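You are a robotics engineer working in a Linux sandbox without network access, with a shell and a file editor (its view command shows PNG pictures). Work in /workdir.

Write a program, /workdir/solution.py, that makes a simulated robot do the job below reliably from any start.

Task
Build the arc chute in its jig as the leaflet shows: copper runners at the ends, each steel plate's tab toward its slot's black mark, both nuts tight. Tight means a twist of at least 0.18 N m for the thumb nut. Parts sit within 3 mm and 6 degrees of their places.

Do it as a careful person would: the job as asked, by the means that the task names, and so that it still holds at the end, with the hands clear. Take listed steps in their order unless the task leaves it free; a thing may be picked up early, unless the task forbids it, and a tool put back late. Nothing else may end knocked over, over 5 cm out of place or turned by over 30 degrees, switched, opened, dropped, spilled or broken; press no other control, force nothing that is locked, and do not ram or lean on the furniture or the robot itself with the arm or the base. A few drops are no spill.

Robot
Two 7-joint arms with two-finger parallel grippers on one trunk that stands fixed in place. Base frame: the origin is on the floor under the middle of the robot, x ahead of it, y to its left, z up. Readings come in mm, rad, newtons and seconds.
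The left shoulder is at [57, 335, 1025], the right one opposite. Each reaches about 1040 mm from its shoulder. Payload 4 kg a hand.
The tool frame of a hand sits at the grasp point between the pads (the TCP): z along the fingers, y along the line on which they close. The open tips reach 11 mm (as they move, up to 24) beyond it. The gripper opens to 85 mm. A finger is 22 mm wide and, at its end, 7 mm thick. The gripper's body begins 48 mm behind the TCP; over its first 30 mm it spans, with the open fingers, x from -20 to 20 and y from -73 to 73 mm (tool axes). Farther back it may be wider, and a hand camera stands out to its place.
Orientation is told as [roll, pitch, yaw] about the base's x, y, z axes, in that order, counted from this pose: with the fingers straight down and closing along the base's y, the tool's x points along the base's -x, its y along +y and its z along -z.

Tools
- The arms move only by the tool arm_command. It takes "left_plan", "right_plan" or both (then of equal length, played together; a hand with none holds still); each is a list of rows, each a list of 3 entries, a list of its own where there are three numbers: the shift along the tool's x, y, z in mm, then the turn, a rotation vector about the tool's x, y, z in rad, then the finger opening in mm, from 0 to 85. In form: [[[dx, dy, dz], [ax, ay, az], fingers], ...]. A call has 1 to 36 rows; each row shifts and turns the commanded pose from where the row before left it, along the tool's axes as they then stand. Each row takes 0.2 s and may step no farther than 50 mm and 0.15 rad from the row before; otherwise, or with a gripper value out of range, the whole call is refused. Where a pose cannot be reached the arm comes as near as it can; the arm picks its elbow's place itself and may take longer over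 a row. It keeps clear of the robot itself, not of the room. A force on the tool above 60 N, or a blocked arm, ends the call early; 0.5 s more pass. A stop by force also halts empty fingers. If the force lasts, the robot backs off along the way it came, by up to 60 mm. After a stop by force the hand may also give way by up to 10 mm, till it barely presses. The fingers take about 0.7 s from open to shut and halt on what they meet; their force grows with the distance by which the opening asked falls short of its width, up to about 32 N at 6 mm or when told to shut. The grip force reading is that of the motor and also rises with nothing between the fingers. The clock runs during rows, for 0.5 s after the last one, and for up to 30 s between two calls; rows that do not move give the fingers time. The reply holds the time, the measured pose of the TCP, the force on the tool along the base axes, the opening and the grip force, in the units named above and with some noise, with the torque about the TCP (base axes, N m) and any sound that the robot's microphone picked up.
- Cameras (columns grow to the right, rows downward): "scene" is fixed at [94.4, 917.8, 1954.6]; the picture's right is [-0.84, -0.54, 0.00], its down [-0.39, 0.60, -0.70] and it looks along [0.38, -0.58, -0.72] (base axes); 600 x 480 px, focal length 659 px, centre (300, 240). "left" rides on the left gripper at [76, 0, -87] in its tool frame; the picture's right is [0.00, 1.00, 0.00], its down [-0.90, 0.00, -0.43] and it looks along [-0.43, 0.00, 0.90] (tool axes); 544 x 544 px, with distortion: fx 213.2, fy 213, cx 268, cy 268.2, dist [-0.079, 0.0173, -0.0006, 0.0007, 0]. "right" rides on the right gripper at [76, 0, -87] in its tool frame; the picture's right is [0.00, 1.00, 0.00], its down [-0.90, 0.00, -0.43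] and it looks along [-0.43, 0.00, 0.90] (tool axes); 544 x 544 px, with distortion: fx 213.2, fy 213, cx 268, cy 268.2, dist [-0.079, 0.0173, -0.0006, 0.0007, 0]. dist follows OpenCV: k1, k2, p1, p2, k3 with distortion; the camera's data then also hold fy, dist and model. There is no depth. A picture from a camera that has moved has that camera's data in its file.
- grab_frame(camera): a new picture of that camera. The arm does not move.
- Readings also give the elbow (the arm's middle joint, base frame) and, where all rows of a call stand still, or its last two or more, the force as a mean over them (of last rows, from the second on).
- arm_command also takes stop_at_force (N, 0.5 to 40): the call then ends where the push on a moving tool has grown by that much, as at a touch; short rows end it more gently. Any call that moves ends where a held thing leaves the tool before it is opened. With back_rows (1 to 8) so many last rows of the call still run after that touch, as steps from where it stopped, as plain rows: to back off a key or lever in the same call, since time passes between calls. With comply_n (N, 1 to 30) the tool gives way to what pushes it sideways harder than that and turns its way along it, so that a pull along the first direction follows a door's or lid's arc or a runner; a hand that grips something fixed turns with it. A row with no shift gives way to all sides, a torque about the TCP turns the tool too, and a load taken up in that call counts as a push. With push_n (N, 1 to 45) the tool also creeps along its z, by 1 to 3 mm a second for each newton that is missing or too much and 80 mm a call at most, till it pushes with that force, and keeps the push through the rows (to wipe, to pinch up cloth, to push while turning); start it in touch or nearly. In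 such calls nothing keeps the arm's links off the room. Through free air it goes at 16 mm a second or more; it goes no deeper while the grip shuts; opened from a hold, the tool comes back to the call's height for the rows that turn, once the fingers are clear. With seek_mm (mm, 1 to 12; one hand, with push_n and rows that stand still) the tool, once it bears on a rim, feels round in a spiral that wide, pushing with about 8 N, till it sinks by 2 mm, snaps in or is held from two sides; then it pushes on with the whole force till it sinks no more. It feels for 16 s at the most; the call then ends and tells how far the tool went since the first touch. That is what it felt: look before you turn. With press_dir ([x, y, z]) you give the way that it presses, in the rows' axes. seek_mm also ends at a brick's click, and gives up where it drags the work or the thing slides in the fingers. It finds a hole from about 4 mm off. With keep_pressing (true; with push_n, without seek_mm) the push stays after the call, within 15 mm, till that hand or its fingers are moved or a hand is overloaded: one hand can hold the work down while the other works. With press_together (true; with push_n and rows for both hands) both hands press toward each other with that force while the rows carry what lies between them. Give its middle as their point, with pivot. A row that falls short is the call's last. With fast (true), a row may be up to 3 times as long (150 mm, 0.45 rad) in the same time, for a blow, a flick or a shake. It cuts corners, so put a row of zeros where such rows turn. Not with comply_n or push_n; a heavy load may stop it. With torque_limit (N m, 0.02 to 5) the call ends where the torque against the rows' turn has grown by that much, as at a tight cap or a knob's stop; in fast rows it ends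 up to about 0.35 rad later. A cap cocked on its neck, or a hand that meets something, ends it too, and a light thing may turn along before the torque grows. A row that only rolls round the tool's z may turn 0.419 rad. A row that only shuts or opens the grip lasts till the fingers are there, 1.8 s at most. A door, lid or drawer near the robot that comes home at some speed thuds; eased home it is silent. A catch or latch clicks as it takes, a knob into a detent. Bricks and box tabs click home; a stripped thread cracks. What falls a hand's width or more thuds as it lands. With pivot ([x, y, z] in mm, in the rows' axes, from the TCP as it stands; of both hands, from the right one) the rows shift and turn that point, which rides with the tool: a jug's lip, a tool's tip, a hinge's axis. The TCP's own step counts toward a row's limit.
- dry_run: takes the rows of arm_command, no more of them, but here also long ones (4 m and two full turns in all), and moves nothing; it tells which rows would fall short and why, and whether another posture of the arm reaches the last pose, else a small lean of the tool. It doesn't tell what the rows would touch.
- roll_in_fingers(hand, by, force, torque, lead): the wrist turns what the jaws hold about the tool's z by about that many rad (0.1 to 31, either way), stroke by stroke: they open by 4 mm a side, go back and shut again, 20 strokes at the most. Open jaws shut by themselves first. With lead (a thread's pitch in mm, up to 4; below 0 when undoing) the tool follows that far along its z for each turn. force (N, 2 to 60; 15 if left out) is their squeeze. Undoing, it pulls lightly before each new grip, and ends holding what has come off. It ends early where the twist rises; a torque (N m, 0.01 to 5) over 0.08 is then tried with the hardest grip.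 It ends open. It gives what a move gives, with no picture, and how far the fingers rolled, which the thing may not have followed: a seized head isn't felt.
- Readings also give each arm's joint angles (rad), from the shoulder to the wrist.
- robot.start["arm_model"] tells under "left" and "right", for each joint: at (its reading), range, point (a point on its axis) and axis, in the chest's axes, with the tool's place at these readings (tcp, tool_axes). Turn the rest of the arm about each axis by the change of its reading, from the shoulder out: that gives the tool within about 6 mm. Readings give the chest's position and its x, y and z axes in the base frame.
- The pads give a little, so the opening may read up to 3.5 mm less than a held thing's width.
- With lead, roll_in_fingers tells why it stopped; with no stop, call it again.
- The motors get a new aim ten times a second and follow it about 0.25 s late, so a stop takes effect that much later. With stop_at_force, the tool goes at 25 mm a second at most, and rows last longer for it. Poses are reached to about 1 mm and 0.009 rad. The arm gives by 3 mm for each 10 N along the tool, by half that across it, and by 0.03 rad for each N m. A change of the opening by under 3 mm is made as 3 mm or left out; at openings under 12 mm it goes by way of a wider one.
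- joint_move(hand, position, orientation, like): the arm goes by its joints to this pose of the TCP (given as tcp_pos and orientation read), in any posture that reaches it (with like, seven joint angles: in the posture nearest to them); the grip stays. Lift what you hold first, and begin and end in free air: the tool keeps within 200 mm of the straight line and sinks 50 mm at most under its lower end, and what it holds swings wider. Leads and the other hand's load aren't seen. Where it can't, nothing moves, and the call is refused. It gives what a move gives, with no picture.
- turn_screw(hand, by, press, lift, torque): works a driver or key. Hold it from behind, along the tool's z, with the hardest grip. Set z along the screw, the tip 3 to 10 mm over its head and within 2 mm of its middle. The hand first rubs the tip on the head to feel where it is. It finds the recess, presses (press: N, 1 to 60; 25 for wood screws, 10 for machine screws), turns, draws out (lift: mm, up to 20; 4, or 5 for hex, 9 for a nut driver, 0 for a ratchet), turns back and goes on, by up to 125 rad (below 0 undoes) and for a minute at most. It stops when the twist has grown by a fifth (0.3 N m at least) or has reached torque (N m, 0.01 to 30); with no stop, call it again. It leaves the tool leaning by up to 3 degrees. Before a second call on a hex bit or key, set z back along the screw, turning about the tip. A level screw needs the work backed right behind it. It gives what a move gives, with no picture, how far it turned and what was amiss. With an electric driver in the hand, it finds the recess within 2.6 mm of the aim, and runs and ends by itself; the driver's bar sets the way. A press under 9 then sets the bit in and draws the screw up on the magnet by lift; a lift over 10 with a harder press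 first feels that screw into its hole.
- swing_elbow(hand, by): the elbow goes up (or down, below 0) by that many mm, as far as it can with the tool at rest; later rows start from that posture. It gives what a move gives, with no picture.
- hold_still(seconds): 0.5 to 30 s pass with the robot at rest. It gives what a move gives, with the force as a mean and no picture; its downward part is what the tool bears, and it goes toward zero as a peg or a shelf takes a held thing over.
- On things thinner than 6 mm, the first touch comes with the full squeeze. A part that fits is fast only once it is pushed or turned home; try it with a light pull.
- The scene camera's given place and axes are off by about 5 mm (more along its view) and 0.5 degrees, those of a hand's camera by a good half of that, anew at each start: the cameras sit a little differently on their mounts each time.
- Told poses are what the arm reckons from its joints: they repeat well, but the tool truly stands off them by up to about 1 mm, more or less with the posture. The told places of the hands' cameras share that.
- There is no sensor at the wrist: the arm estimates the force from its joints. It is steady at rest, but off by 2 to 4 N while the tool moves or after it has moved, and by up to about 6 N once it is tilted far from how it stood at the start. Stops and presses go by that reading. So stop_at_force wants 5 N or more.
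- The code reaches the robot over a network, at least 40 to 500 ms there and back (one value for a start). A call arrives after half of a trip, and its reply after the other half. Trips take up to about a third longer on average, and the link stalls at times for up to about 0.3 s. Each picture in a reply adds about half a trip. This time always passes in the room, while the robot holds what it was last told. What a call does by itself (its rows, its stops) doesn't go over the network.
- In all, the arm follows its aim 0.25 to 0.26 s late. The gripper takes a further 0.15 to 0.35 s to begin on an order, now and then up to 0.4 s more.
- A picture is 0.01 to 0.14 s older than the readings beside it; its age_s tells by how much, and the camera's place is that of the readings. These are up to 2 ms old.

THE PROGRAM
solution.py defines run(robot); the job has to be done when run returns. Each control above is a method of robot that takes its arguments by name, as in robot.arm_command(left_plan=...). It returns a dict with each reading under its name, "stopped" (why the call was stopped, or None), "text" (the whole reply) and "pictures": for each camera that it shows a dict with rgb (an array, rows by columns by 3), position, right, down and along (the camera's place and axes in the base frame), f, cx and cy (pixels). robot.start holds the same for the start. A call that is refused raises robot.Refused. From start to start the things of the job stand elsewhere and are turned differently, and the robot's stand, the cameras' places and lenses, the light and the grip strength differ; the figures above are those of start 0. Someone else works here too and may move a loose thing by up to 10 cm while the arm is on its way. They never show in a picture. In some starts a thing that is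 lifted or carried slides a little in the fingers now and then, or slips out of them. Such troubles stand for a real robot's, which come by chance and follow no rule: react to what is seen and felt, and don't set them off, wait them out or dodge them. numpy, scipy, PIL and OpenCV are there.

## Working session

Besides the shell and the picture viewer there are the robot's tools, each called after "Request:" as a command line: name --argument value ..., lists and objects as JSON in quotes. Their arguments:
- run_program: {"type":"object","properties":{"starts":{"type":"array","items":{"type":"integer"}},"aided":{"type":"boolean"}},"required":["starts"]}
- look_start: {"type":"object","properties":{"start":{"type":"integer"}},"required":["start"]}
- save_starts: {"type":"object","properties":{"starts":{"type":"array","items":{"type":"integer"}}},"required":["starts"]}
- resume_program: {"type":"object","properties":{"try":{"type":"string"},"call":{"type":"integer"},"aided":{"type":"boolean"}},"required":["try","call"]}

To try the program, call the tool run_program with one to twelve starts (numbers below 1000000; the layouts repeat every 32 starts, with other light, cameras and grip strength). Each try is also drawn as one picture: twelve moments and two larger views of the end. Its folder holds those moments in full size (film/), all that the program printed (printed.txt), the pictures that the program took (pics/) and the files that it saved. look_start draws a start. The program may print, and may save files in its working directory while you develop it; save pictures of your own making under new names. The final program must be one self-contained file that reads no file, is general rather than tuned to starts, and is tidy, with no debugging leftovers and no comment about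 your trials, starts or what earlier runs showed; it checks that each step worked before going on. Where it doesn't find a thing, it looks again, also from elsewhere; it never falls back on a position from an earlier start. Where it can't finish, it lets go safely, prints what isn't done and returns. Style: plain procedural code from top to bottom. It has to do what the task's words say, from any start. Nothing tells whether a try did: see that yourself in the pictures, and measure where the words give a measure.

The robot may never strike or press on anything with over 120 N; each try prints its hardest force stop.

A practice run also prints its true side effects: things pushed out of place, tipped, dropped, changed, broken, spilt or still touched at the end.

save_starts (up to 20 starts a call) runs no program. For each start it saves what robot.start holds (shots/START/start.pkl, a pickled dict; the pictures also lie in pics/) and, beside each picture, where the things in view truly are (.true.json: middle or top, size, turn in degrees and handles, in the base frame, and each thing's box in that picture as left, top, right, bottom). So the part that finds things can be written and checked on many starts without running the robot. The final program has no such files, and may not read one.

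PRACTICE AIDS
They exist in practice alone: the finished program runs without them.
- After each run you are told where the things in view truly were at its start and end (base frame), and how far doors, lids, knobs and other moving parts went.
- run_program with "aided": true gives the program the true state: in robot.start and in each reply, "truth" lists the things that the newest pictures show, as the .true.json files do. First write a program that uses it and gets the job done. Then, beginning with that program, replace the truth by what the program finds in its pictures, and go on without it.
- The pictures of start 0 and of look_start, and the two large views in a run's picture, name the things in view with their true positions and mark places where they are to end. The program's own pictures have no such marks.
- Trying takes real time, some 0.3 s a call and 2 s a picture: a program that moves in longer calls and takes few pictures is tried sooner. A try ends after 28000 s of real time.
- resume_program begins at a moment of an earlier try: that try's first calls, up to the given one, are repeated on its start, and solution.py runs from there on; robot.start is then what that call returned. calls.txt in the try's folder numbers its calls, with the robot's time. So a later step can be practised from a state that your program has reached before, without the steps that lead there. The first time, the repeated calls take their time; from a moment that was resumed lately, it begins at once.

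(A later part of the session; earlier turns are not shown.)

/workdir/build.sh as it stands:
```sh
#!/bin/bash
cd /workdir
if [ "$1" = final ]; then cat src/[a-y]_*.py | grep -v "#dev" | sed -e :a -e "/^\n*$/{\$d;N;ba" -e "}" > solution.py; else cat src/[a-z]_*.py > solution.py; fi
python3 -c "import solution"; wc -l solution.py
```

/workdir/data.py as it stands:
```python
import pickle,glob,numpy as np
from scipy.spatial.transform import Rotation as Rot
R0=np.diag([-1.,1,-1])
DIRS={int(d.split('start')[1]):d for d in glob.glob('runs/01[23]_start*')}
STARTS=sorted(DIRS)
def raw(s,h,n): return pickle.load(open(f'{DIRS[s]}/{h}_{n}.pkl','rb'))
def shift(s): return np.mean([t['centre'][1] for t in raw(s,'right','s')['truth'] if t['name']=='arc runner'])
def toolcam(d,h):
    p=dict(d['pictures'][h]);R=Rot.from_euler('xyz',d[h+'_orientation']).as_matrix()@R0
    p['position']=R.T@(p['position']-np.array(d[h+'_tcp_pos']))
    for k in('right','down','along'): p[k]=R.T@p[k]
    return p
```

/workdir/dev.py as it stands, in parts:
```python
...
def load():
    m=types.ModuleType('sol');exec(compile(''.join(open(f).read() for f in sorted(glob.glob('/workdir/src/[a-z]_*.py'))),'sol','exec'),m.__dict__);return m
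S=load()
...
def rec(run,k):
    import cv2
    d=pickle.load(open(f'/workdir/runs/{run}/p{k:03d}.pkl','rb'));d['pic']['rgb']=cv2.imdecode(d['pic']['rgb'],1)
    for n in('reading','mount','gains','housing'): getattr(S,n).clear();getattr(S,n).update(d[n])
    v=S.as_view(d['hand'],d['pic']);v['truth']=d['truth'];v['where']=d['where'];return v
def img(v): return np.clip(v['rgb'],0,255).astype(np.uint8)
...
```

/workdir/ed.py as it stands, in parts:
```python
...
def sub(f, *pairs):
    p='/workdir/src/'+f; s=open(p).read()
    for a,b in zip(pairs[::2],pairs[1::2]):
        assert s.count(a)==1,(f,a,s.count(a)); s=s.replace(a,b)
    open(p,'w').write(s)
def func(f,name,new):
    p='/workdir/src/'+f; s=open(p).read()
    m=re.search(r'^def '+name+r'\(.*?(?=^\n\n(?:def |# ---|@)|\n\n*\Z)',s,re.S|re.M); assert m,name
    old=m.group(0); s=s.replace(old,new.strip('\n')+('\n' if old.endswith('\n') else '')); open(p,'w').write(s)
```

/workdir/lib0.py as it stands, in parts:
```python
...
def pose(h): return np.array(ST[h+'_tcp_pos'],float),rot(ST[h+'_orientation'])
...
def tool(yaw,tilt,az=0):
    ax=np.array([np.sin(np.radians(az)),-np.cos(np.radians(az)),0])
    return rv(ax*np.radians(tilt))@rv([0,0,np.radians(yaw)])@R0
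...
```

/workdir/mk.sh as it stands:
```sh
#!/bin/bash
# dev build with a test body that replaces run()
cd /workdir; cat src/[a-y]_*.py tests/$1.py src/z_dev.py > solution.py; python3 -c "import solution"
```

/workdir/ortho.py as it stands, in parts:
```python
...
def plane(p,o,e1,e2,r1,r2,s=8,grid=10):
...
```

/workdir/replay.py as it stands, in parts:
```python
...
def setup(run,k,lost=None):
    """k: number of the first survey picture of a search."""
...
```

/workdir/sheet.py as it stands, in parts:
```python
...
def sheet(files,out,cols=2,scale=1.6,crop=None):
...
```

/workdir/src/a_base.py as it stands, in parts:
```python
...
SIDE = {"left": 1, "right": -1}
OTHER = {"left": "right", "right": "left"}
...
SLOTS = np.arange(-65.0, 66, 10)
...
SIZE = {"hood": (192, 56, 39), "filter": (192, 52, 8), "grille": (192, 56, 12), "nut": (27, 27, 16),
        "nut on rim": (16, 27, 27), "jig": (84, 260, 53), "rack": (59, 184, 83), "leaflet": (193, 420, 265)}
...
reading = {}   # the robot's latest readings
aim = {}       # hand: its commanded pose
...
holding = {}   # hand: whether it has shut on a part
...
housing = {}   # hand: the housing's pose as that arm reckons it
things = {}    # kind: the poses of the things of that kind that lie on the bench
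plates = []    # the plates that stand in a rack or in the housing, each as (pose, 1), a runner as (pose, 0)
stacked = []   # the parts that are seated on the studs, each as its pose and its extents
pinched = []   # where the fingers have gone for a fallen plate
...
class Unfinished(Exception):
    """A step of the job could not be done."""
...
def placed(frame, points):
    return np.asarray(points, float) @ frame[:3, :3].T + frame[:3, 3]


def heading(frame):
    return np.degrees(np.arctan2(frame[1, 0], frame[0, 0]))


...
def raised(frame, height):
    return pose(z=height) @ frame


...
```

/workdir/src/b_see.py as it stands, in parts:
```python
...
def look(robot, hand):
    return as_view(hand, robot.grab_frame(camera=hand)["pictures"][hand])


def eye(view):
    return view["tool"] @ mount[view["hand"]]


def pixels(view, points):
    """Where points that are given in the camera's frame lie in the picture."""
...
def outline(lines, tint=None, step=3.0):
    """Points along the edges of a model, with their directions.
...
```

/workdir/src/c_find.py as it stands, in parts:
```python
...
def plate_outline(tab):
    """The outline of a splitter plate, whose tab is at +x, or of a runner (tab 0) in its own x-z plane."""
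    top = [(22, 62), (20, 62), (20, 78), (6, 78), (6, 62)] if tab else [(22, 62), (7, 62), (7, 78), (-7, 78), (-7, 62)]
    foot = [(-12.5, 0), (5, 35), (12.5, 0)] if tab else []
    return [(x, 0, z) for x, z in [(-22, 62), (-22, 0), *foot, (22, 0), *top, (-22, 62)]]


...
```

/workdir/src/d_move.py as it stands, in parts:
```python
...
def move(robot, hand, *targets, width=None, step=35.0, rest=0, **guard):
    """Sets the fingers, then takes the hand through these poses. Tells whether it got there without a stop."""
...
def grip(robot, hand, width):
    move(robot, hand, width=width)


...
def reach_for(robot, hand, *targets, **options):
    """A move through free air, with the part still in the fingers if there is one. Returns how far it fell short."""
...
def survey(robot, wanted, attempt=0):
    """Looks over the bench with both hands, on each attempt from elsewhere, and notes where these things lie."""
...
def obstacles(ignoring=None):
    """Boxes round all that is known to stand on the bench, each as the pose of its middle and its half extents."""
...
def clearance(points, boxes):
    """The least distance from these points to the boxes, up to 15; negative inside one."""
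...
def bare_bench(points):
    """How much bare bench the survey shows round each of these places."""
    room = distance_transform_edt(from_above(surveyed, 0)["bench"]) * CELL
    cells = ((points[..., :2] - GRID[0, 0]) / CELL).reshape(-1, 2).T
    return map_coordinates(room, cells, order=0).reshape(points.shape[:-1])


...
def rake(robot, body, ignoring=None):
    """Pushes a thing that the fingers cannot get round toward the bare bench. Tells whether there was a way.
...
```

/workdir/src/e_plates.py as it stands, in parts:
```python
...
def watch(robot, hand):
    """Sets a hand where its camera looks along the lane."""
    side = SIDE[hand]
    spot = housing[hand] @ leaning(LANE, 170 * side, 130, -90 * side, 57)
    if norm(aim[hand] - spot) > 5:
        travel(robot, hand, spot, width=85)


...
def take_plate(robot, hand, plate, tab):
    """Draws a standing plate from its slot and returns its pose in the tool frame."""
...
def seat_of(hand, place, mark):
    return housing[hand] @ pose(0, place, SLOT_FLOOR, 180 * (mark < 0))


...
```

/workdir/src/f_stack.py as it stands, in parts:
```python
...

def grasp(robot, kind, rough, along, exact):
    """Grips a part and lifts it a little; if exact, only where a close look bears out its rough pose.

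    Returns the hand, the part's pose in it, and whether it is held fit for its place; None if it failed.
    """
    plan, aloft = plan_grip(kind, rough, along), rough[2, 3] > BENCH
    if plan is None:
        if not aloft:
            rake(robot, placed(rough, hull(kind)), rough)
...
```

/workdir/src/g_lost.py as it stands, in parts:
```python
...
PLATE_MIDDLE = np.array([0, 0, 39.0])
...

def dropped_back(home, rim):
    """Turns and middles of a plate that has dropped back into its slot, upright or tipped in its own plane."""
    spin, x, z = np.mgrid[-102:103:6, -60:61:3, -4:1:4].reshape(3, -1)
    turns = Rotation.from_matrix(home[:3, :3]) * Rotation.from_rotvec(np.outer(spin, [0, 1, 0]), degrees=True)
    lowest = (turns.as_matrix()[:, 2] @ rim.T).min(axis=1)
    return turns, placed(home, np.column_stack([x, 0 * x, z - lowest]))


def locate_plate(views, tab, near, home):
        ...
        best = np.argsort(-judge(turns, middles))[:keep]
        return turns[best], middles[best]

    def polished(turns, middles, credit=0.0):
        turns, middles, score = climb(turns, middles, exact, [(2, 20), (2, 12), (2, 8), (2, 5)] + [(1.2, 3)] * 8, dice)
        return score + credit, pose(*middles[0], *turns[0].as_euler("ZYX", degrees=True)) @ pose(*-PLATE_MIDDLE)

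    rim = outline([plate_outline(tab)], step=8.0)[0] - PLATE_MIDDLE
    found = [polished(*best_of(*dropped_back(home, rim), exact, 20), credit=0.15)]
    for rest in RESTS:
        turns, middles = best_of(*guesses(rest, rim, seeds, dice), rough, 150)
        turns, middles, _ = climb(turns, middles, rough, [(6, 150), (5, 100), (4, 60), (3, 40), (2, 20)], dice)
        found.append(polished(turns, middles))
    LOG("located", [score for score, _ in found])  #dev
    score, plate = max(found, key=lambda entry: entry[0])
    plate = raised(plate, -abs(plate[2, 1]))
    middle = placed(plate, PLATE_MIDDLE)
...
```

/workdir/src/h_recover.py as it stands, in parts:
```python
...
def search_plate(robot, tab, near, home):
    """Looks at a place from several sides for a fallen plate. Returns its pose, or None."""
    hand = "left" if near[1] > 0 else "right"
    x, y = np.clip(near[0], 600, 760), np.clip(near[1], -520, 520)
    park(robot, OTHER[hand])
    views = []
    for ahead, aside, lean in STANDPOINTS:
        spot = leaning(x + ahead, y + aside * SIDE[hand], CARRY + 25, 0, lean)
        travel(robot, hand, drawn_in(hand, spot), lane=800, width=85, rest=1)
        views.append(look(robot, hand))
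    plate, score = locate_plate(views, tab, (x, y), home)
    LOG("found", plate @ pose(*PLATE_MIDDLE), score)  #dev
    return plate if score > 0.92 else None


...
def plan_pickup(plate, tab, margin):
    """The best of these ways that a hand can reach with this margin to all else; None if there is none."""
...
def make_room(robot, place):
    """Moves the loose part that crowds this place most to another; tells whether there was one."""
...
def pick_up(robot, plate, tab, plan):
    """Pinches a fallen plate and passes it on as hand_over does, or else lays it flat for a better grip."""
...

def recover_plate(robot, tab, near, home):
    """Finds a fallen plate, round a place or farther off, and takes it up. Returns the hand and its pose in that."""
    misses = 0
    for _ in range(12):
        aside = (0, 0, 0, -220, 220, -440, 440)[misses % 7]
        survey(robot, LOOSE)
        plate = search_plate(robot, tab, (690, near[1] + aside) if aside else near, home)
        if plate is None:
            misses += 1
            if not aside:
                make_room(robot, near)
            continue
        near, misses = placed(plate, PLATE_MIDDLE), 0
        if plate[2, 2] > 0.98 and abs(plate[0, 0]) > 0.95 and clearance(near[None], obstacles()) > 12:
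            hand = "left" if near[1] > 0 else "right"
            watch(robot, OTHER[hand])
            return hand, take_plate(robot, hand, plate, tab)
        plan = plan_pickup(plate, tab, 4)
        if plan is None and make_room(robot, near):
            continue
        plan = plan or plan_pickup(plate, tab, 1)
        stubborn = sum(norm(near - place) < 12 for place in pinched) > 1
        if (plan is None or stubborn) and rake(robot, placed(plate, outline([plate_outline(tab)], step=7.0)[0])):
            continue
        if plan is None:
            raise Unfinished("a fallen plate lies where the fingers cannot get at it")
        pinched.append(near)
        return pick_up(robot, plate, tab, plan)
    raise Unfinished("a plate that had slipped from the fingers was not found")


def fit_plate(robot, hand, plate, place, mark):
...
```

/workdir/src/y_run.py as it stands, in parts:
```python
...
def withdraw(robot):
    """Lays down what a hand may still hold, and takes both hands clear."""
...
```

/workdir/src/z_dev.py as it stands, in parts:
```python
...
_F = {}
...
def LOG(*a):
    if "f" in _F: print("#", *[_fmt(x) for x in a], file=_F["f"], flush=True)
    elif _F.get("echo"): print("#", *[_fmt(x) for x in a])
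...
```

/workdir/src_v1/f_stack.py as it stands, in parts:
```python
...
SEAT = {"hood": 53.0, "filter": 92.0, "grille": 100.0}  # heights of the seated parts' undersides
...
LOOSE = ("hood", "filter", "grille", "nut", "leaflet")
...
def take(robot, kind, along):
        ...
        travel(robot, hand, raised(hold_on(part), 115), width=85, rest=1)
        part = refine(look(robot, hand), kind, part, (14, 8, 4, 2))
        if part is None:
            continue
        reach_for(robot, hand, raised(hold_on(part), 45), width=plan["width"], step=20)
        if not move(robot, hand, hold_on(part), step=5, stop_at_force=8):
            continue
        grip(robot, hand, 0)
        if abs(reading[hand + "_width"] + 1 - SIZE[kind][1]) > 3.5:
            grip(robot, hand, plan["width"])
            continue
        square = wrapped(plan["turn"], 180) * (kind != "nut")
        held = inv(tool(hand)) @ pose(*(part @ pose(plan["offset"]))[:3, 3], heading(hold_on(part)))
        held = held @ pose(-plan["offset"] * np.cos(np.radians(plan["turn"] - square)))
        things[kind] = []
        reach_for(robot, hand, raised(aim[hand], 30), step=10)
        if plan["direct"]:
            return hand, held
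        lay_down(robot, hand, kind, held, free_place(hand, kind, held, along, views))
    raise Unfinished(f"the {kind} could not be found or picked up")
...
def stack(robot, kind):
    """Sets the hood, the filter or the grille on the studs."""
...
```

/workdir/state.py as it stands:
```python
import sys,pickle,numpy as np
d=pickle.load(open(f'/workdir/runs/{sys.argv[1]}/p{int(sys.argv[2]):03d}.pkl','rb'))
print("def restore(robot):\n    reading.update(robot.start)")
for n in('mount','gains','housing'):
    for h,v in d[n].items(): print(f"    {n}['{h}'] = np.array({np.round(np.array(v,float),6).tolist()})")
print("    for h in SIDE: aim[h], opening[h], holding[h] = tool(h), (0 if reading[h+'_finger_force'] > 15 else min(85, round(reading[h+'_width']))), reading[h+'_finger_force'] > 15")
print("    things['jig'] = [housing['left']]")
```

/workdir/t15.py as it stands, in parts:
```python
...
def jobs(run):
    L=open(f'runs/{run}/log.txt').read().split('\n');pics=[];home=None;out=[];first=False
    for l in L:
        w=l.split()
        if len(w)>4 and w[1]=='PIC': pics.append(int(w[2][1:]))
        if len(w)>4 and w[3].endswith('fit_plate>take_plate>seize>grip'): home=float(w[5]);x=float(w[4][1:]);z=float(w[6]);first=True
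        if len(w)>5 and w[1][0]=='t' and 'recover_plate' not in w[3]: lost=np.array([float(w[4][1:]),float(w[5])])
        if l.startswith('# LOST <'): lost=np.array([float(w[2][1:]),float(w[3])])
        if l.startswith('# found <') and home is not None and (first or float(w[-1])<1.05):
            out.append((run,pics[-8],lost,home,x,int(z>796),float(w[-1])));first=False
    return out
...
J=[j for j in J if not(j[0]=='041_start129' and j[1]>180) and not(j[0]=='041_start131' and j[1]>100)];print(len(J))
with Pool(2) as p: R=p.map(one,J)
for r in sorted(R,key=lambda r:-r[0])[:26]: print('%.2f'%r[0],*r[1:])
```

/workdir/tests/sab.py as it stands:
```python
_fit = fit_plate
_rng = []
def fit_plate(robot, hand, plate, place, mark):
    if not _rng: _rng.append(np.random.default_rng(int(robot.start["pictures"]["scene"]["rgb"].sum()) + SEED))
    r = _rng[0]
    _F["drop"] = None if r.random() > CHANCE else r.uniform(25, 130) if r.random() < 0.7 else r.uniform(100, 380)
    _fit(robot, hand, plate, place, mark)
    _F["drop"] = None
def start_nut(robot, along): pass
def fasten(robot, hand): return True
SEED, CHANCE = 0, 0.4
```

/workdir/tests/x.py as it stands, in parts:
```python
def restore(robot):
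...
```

```bash
cd /workdir; sed -i "s/if len(w)>5 and w\[1\]\[0\]=='t' and/if len(w)>5 and w[0].isdigit() and w[1][0]=='t' and w[4][0]=='<' and/; s/int(z>796)/int(z>819)/; s/x<738/x<742/" t15.py; time timeout 570 python3 t15.py
```

```text
75
1.41 041_start132 51 1 1.25 2.1 [730.0, -236.0, 767.0] 90 88 754
1.34 040_start122 12 1 1.18 1.1 [754.0, 214.0, 784.0] 0 1 753
1.31 041_start132 93 1 1.16 2.4 [750.0, -279.0, 784.0] 1 3 753
1.31 041_start133 49 1 1.15 2.9 [702.0, 281.0, 771.0] 83 83 753
1.31 041_start132 127 1 1.22 2.8 [684.0, -325.0, 763.0] 88 89 753
1.27 041_start129 97 1 1.12 3.2 [774.0, 330.0, 767.0] 90 90 755
1.25 041_start128 110 1 1.11 1.6 [756.0, -304.0, 784.0] 4 4 754
1.24 040_start118 15 1 1.11 1.3 [821.0, 229.0, 762.0] 90 89 753
1.23 041_start135 44 1 1.08 0.8 [746.0, -260.0, 784.0] 4 4 754
1.22 041_start135 16 1 1.07 1.8 [762.0, 302.0, 767.0] 90 90 753
1.20 041_start130 19 0 1.01 1.1 [754.0, 345.0, 784.0] 2 2 731
1.15 041_start131 37 0 0.83 1.4 [698.0, 344.0, 764.0] 97 95 731
1.09 041_start133 21 0 0.95 2.1 [740.0, 348.0, 784.0] 4 3 730
1.08 041_start133 11 0 0.89 2.2 [740.0, 348.0, 784.0] 4 3 730
1.05 041_start131 21 0 0.91 1.4 [698.0, 344.0, 764.0] 97 94 731
1.03 041_start131 29 0 0.88 1.2 [698.0, 344.0, 764.0] 97 94 731
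0.96 040_start125 66 1 1.26 33.1 [653.0, 324.0, 762.0] 90 88 754
0.90 041_start128 62 1 1.09 6.7 [751.0, 256.0, 784.0] 4 15 754
0.88 041_start129 177 1 0.78 2.4 [789.0, -229.0, 781.0] 63 30 753
0.86 041_start129 167 1 0.79 29.4 [789.0, -229.0, 781.0] 63 78 753
0.85 041_start131 11 0 0.84 1.0 [717.0, 344.0, 785.0] 51 54 731
0.80 041_start134 29 1 1.18 42.3 [645.0, 188.0, 762.0] 90 90 754
0.72 041_start128 87 1 1.05 7.6 [749.0, 278.0, 784.0] 4 64 754
0.70 041_start129 141 1 1.19 105.3 [705.0, -189.0, 775.0] 64 59 754
0.69 041_start134 76 1 0.98 22.9 [742.0, -312.0, 765.0] 90 57 754
0.67 041_start132 109 1 0.95 148.6 [842.0, -277.0, 762.0] 90 24 753
real	4m5.277s
user	7m8.154s
sys	0m4.874s
```

```bash
cd /workdir; cat > e1.py <<'E'
from ed import *
func('g_lost.py','dropped_back','''
def dropped_back(home, rim):
    """Turns and middles of a plate that has dropped back into its slot, upright or tipped in its own plane."""
    skew, spin, x = np.mgrid[-4:5:4, -102:103:6, -60:61:3].reshape(3, -1)
    turns = Rotation.from_euler("ZY", np.column_stack([heading(home) + skew, spin]), degrees=True)
    lowest = (turns.as_matrix()[:, 2] @ rim.T).min(axis=1)
    return turns, placed(home, np.column_stack([x, x * np.radians(skew), -2 - lowest]))
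''')
sub('g_lost.py','exact, 20), credit=0.15)','exact, 50), credit=0.15)')
sub('h_recover.py','return plate if score > 0.92 else None','return plate if score > 0.9 else None')
func('h_recover.py','recover_plate','''
def recover_plate(robot, tab, near, home):
    """Finds a fallen plate, round a place or farther off, and takes it up. Returns the hand and its pose in that."""
    misses = 0
    for _ in range(14):
        aside = (0, 0, 0, -220, 220, -440, 440)[misses % 7]
        survey(robot, LOOSE)
        plate = search_plate(robot, tab, (690, near[1] + aside) if aside else near, home)
        misses += 1
        if plate is None:
            if not aside:
                make_room(robot, near)
            continue
        place = placed(plate, PLATE_MIDDLE)
        if plate[2, 2] > 0.98 and abs(plate[0, 0]) > 0.95 and clearance(place[None], obstacles()) > 12:
            hand = "left" if place[1] > 0 else "right"
            watch(robot, OTHER[hand])
            return hand, take_plate(robot, hand, plate, tab)
        plan = plan_pickup(plate, tab, 4)
        freed = plan is None and make_room(robot, place)
        if not freed:
            plan = plan or plan_pickup(plate, tab, 1)
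            stubborn = plan is None or sum(norm(place - earlier) < 12 for earlier in pinched) > 1
            freed = stubborn and rake(robot, placed(plate, outline([plate_outline(tab)], step=7.0)[0]))
        if freed:
            near, misses = place, 0
        elif plan:
            pinched.append(place)
            return pick_up(robot, plate, tab, plan)
    raise Unfinished("a plate that had slipped from the fingers could not be found or got at")
''')
sub('f_stack.py','''def grasp(robot, kind, rough, along, exact):''','''def tip_over(robot, hand, kind, width):
    """Lets go of a part that stands on its long edge, and pushes it over toward the barer side."""
    grip(robot, hand, width)
    hold = raised(aim[hand], 0.65 * SIZE[kind][1])
    ends = [hold @ pose(0, side * (width / 2 + 0.6 * SIZE[kind][2] + 10)) for side in (1, -1)]
    end = max(ends, key=lambda frame: bare_bench(frame[:3, 3]))
    move(robot, hand, hold, end, step=4, stop_at_force=10)


def grasp(robot, kind, rough, along, exact):''','''    if abs(reading[hand + "_width"] + 1 - SIZE[kind][1]) > 3.5:
        grip(robot, hand, width)
        return None
''','''    thickness = reading[hand + "_width"] + 1
    if abs(thickness - SIZE[kind][1]) > 3.5:
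        if kind in SEAT and abs(thickness - SIZE[kind][2]) < 3.5 and not aloft:
            tip_over(robot, hand, kind, width)
        grip(robot, hand, width)
        return None
''')
E
python3 e1.py; sed -i "s/^with Pool(2) as p/J=[j for j in J if (j[0][-3:],j[1]) in (('129',167),('129',177),('131',11),('128',62),('128',87),('133',11),('125',66),('134',29),('134',76),('130',19),('131',21))]\n&/" t15.py; time python3 t15.py
```

```text
75
1.23 041_start128 62 1 1.09 1.1 [751.0, 256.0, 784.0] 4 5 754
1.20 041_start130 19 0 1.01 1.4 [754.0, 345.0, 784.0] 2 1 731
1.08 041_start133 11 0 0.89 2.4 [740.0, 348.0, 784.0] 4 3 730
1.05 041_start131 21 0 0.91 1.0 [698.0, 344.0, 764.0] 97 95 731
0.97 040_start125 66 1 1.26 33.4 [653.0, 324.0, 762.0] 90 89 754
0.97 041_start129 177 1 0.78 1.5 [789.0, -229.0, 781.0] 63 63 753
0.91 041_start129 167 1 0.79 3.6 [789.0, -229.0, 781.0] 63 61 753
0.85 041_start131 11 0 0.84 1.1 [717.0, 344.0, 785.0] 51 54 731
0.78 041_start134 29 1 1.18 42.4 [645.0, 188.0, 762.0] 90 90 754
0.71 041_start128 87 1 1.05 5.2 [749.0, 278.0, 784.0] 4 65 754
0.65 041_start134 76 1 0.98 46.1 [742.0, -312.0, 765.0] 90 60 754
real	1m0.373s
user	1m41.853s
sys	0m2.162s
```

```bash
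cd /workdir; grep -n -B7 "PIC p167" runs/041_start129/log.txt | cut -c1-150; cat > mkx.py <<'E'
from replay import *
import subprocess
run,k=sys.argv[1],int(sys.argv[2]);S._F['echo']=0
src=subprocess.check_output(['python3','state.py',run,str(k)]).decode()
try:
    vs,odd=setup(run,k);pl=[(np.round(p,3).tolist(),t) for p,t in S.plates]
except Exception: rec(run,k);pl=[]
sh=round(S.housing['left'][1,3]/50)*50
src+=f"    things['rack'] = [pose(750, {sh} + y, 740) for y in (280, -280)]\n    plates[:] = [(np.array(p), t) for p, t in {pl}]\n"
open('tests/x.py','w').write(src+sys.stdin.read());print(len(pl),'plates',sorted(round(p[1][3]) for p,t in pl))
E
python3 mkx.py 041_start129 167 <<'E'
def run(robot):
    restore(robot)
    for _ in range(5):
        try:
            hand, held = recover_plate(robot, 1, np.array([753., -229, 830]) if _ == 0 else tool(h)[:3, 3], pose(750, -229, 745))
            LOG("NOTE got", hand, tool(hand) @ held); look(robot, hand); return
        except Lost as lost:
            h = lost.args[0]; LOG("LOST", tool(h))
            for free in SIDE:
                if holding[free]: grip(robot, free, 6 if reading[free + "_width"] < 4 else 85)
            reach_for(robot, h, raised(aim[h], 32), step=15)
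E
./mk.sh x
```

```text
1129-# SABOTAGE
1130-860 t1981 r fit_plates>fit_plate>fit_plate>insert_plate>carry_plate>travel>reach_for <644.3 -229.9 883.0 | -0.4 -30.1 179.7> w 0.0 F [-0.4, -0.1,
1131-# LOST <644.3 -229.9 883.0 | -0.4 -30.1 179.7>
1132-861 t1982 r fit_plates>fit_plate>fit_plate>grip <644.3 -229.9 883.0 | -0.4 -30.1 179.7> w 6.0 F [-0.3, 0.0, -0.1] Tz -0.05 J0.3,0.6,0.1,1.8,0.3,0
1133-862 t1983 r fit_plates>fit_plate>fit_plate>reach_for <644.4 -229.9 915.1 | -0.4 -30.1 179.7> w 6.0 F [0.4, -0.9, -3.2] Tz -0.04 J0.3,0.5,0.1,1.8,
1134-863 t1988 l fit_plates>fit_plate>fit_plate>recover_plate>survey>park>travel>reach_for <509.9 270.6 1080.2 | -0.2 -25.0 -179.9> w 85.1 F [-0.4, 0.
1135-864 t1992 r fit_plates>fit_plate>fit_plate>recover_plate>survey>park>travel>reach_for <510.3 -270.9 1079.1 | 0.1 -25.2 -179.6> w 84.9 F [0.4, -1.
1136:865 PIC p167 left fit_plates>fit_plate>fit_plate>recover_plate>survey
13 plates [-275, -251, -16, -5, 5, 14, 24, 35, 44, 65, 84, 105, 114]
```

Request:
resume_program --try "041_start129" --call 862 --aided true

```text
start 129: the program ran to its end; ended at 2137 s after 66 calls; force stops 0; side effects: chute plate10 is still touched; picture: runs/043_start129/film.png
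truly, at the start (base frame, mm): arc runner middle [750.0, 395.0, 784.0], turned -90.0 degrees; splitter plate middle [750.0, 373.0, 784.0], turned -90.0 degrees; splitter plate middle [750.0, 351.0, 784.0], turned -90.0 degrees; splitter plate middle [750.0, 331.0, 784.0], turned -90.0 degrees; splitter plate middle [750.0, 309.0, 784.0], turned -90.0 degrees; splitter plate middle [750.0, 287.0, 784.0], turned -90.0 degrees; splitter plate middle [750.0, 265.0, 784.0], turned -90.0 degrees; splitter plate middle [750.0, -163.0, 784.0], turned -90.0 degrees; splitter plate middle [750.0, -185.0, 784.0], turned -90.0 degrees; splitter plate middle [750.0, -207.0, 784.0], turned -90.0 degrees; splitter plate middle [750.0, -231.0, 784.0], turned -90.0 degrees; splitter plate middle [750.0, -251.0, 784.0], turned -90.0 degrees; splitter plate middle [750.0, -275.0, 784.0], turned -90.0 degrees; arc runner middle [750.0, -295.0, 784.0], turned -90.0 degrees; chute hood middle [603.0, 260.0, 759.0], turned 65.0 degrees; flame filter middle [624.0, -269.0, 744.0], turned -90.0 degrees
truly, at the end (base frame, mm): arc runner middle [725.0, 114.0, 791.0], turned -90.0 degrees; splitter plate middle [726.0, 5.0, 791.0], turned 90.0 degrees; splitter plate middle [726.0, 24.0, 791.0], turned 90.0 degrees; splitter plate middle [725.0, 44.0, 791.0], turned 90.0 degrees; splitter plate middle [726.0, 65.0, 791.0], turned 90.0 degrees; splitter plate middle [725.0, 84.0, 791.0], turned 90.0 degrees; splitter plate middle [726.0, 105.0, 791.0], turned 90.0 degrees; splitter plate middle [725.0, -5.0, 791.0], turned -90.0 degrees; splitter plate middle [725.0, 14.0, 791.0], turned -90.0 degrees; splitter plate middle [725.0, 35.0, 791.0], turned -90.0 degrees; splitter plate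 middle [611.0, 51.0, 841.0], turned 90.0 degrees; splitter plate middle [750.0, -251.0, 784.0], turned -90.0 degrees; splitter plate middle [750.0, -275.0, 784.0], turned -90.0 degrees; arc runner middle [725.0, -16.0, 791.0], turned -90.0 degrees; chute hood middle [739.0, 481.0, 759.0], turned 0.0 degrees; flame filter middle [599.0, -220.0, 744.0], turned -90.0 degrees
```

```bash
cd /workdir; grep "^#" runs/043_start129/log.txt | grep -v "find\|refine" | cut -c1-130; python3 state.py 041_start134 163 > tests/x.py; cat >> tests/x.py <<'E'
    y = round(housing['left'][1, 3] / 50) * 50
    things['rack'] = [pose(750, y + k, 740) for k in (280, -280)]
    plates[:] = [(seat_of('left', p, 1), 0) for p in SLOTS]
    stacked.append((housing['left'] @ pose(z=SEAT['hood'], yaw=90), SIZE['hood']))
def run(robot):
    restore(robot)
    stack(robot, 'filter'); withdraw(robot)
E
./mk.sh x
```

```text
# located [1.10 0.64 0.90 1.01 0.84 0.91]
# found <788.7 -226.7 780.9 | 1.9 64.1 4.3> 1.10
# pickup 56.56 [right <796.6 -227.6 800.0 | -2.5 -16.0 -178.0> 16 1 [0 0 52] 2]
# touched <0.2 -0.3 3.2 | -0.1 0.1 -0.3>
# LOST <669.2 -425.1 849.5 | -2.3 -0.1 -160.2>
# located [0.65 1.80 1.80 0.52 0.23 0.49]
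# found <658.9 -436.8 741.0 | 87.3 0.0 90.0> 1.80
# pickup 17.21 [right <647.9 -436.3 756.6 | -2.7 0.0 180.0> 58 0 [0.00 0.00 28.00] 44]
# touched <-0.5 0.6 -2.4 | 0.1 -0.2 0.0>
# NOTE got left <609.9 50.0 801.7 | 179.9 0.1 0.0>
```

Request:
resume_program --try "041_start134" --call 848 --aided true

```text
start 134: the program ran to its end; ended at 2737 s after 210 calls; force stops 0; side effects: none; picture: runs/044_start134/film.png
truly, at the start (base frame, mm): arc runner middle [750.0, 295.0, 784.0], turned -90.0 degrees; splitter plate middle [750.0, 273.0, 784.0], turned -90.0 degrees; splitter plate middle [750.0, 251.0, 784.0], turned -90.0 degrees; splitter plate middle [750.0, 231.0, 784.0], turned -90.0 degrees; splitter plate middle [750.0, 209.0, 784.0], turned -90.0 degrees; splitter plate middle [750.0, 187.0, 784.0], turned -90.0 degrees; splitter plate middle [750.0, 165.0, 784.0], turned -90.0 degrees; splitter plate middle [750.0, -263.0, 784.0], turned -90.0 degrees; splitter plate middle [750.0, -285.0, 784.0], turned -90.0 degrees; splitter plate middle [750.0, -307.0, 784.0], turned -90.0 degrees; splitter plate middle [750.0, -331.0, 784.0], turned -90.0 degrees; splitter plate middle [750.0, -351.0, 784.0], turned -90.0 degrees; splitter plate middle [750.0, -375.0, 784.0], turned -90.0 degrees; arc runner middle [750.0, -395.0, 784.0], turned -90.0 degrees; chute hood middle [553.0, 195.0, 759.0], turned 114.0 degrees; flame filter middle [643.0, -352.0, 744.0], turned 97.0 degrees
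truly, at the end (base frame, mm): chute hood middle [726.0, -50.0, 812.0], turned 90.0 degrees; flame filter middle [726.0, -50.0, 836.0], turned -90.0 degrees; vent grille middle [581.0, -40.0, 746.0], turned 147.0 degrees; thumb nut middle [573.0, 415.0, 748.0], turned 176.0 degrees; thumb nut middle [540.0, -356.0, 748.0], turned 172.0 degrees
```

```bash
cd /workdir; grep "tip_over\|seize>grip\|^# \(LOST\|pressed\|NOTE\|gripped\|find filter\|UNFIN\|Trace\)" runs/044_start134/log.txt | sed 's/stack>bring>take>//; s/ F \[.*J[-0-9.,]*//' | cut -c1-150; python3 - <<'E'
from dev import *
import os
last=None
for f in sorted(glob.glob('runs/044_start134/p*.pkl')):
    t=[t for t in pickle.load(open(f,'rb'))['truth'] if 'filter' in t['name']]
    if t and (t[0]['centre'],t[0]['tilt'])!=last: last=(t[0]['centre'],t[0]['tilt']);print(f[-8:-4],last)
E
```

```text
# find filter <640.0 -157.5 740.0 | -12.0 0.0 0.0> 0.60
# find filter <652.5 -160.0 740.0 | -9.0 0.0 0.0> 0.65
37 t2227 r grasp>seize>grip <644.6 -166.7 766.4 | -9.7 -29.9 179.3> w 8.8  
38 t2230 r grasp>tip_over>grip <644.3 -167.7 766.5 | -10.2 -30.1 179.1> w 66.0  
39 t2235 r grasp>tip_over <638.1 -205.5 798.6 | -9.2 -29.7 -179.8> w 66.0  
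# find filter <640.0 -197.5 740.0 | -15.0 0.0 0.0> 0.79
52 t2266 r grasp>seize>grip <632.0 -197.3 764.6 | -14.2 -34.9 180.0> w 52.0  
# gripped <3.4 0.1 0.0 | 0.4 0.0 0.0>
# find filter <600.0 117.5 740.0 | -90.0 0.0 0.0> 0.88
73 t2319 l grasp>seize>grip <599.6 126.0 764.2 | -90.1 -34.9 -180.0> w 52.0  
# gripped <0.2 -1.0 0.0 | 0.1 0.0 0.0>
# LOST filter <724.2 -44.4 904.4 | -90.2 -35.0 179.8>
# pressed [725.44 -50.89 840.00] True -6.99
# find filter <640.0 -47.5 740.0 | -87.0 0.0 0.0> 0.54
# find filter <640.0 -47.5 740.0 | -87.0 0.0 0.0> 0.55
# find filter <637.5 -45.0 740.0 | -87.0 0.0 0.0> 0.59
# find filter <640.0 -50.0 740.0 | -90.0 0.0 0.0> 0.63
119 t2480 r grasp>seize>grip <636.9 -58.7 775.4 | 70.5 -40.3 179.9> w 53.6  
# gripped False
# LOST filter <638.6 -58.9 876.1 | 69.7 -40.4 179.4>
# find filter <642.5 -57.5 740.0 | 81.0 0.0 0.0> 0.58
# find filter <642.5 -57.5 740.0 | 81.0 0.0 0.0> 0.58
# find filter <637.5 -60.0 740.0 | 81.0 0.0 0.0> 0.59
# find filter <640.0 -57.5 740.0 | 81.0 0.0 0.0> 0.63
157 t2610 r grasp>seize>grip <639.3 -68.6 775.0 | 81.3 -44.9 179.9> w 52.0  
# gripped <-1.0 -3.8 0.0 | 0.2 0.0 0.0>
# LOST filter <569.1 -156.4 840.2 | 87.6 -45.2 180.0>
# find filter <607.5 -95.0 740.0 | 81.0 0.0 0.0> 0.72
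173 t2650 r grasp>seize>grip <610.0 -105.5 774.6 | 83.9 -34.9 177.9> w 52.0  
# gripped False
# find filter <605.0 120.0 740.0 | -90.0 0.0 0.0> 0.99
191 t2694 l grasp>seize>grip <604.6 127.0 764.0 | -90.1 -35.0 -179.9> w 52.0  
# gripped <-0.2 -0.6 0.0 | 0.0 0.0 0.0>
# pressed [725.44 -50.89 840.00] True -0.09
# find filter <727.5 -47.5 832.0 | -90.0 0.0 0.0> 0.96
p000 ([646.0, -174.0, 766.0], 90)
p012 ([639.0, -201.0, 747.0], 178)
p015 ([639.0, -200.0, 747.0], 178)
p019 ([599.0, 119.0, 744.0], 180)
p020 ([642.0, -49.0, 756.0], 180)
p034 ([640.0, -46.0, 756.0], 180)
p035 ([643.0, -56.0, 756.0], 180)
p047 ([641.0, -55.0, 756.0], 180)
p048 ([605.0, -95.0, 755.0], 173)
p051 ([612.0, -96.0, 756.0], 174)
p052 ([605.0, 120.0, 744.0], 180)
p056 ([725.0, -49.0, 885.0], 180)
p057 ([726.0, -50.0, 836.0], 180)
```

```bash
cd /workdir; grep "PIC" runs/044_start134/log.txt | tail -8 | cut -c1-70; grep -B1 -A1 "PIC.*grasp" runs/041_start134/log.txt | grep -A1 -B1 "p13[3-9]" | grep PIC; cat > t13.py <<'E'
from replay import *
ims=[]
for run,k in(('044_start134',54),('041_start134',137)):
    v=rec(run,k);t=[t for t in v['truth'] if 'filter' in t['name']][0];print(t);a=S.pixels(v,S.placed(S.inv(S.eye(v)),t['centre'])).astype(int)
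    ims.append(cv2.resize(img(v)[max(a[1]-130,0):a[1]+130,a[0]-90:a[0]+90],None,fx=2.6,fy=2.6,interpolation=cv2.INTER_CUBIC))
sheet(ims,2)
E
python3 t13.py
```

```text
174 PIC p051 right stack>bring>take>grasp
184 PIC p052 left stack>bring>take>survey
185 PIC p053 right stack>bring>take>survey
188 PIC p054 left stack>bring>take>grasp
192 PIC p055 left stack>bring>take>grasp
196 PIC p056 left stack>bring>thread
207 PIC p057 left stack>survey
208 PIC p058 right stack>survey
771 PIC p137 right stack>bring>take>grasp
775 PIC p138 right stack>bring>take>grasp
{'name': 'flame filter', 'centre': [605.0, 120.0, 744.0], 'size': [192.0, 52.0, 8.0], 'yaw': -90.0, 'tilt': 180, 'foot_top_z': [740.0, 748.0]}
{'name': 'flame filter', 'centre': [644.0, -349.0, 744.0], 'size': [192.0, 52.0, 8.0], 'yaw': 97.0, 'tilt': 0, 'foot_top_z': [740.0, 748.0]}
```

View /workdir/v/a.png

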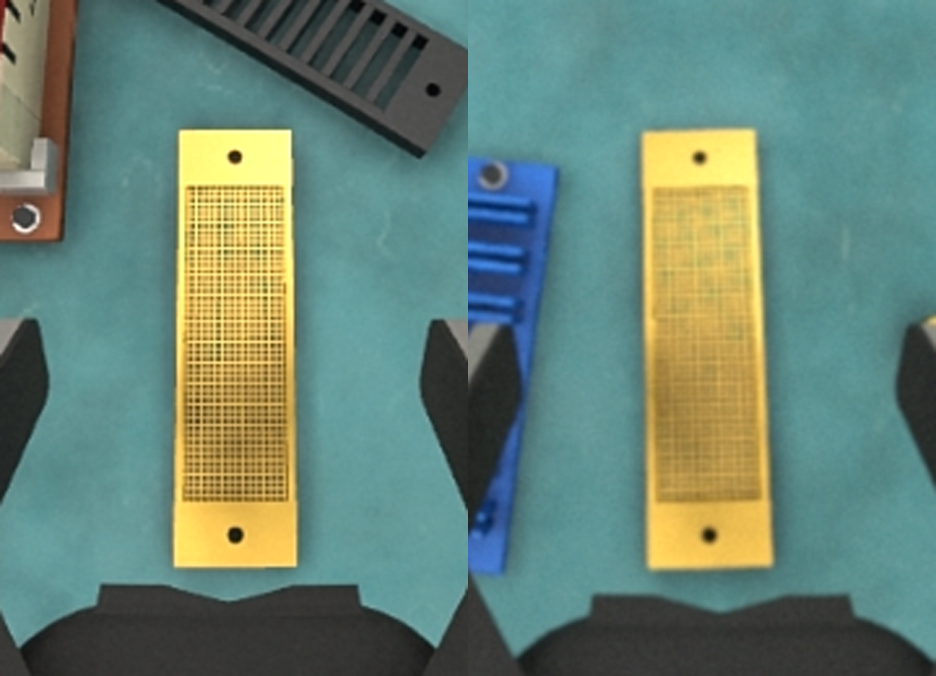

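```bash
cd /workdir; rm -rf src_v7; cp -r src src_v7; ./build.sh final; awk 'length>120' solution.py; cp solution.py v/final_v7.py; sed -i 's/SEED, CHANCE = 0, 0.4/SEED, CHANCE = 0, 0.3/' tests/sab.py; ./mk.sh sab; df -h /workdir | tail -1
```

```text
1541 solution.py
/dev/vda        252G  4.9G   77G   7% /
```

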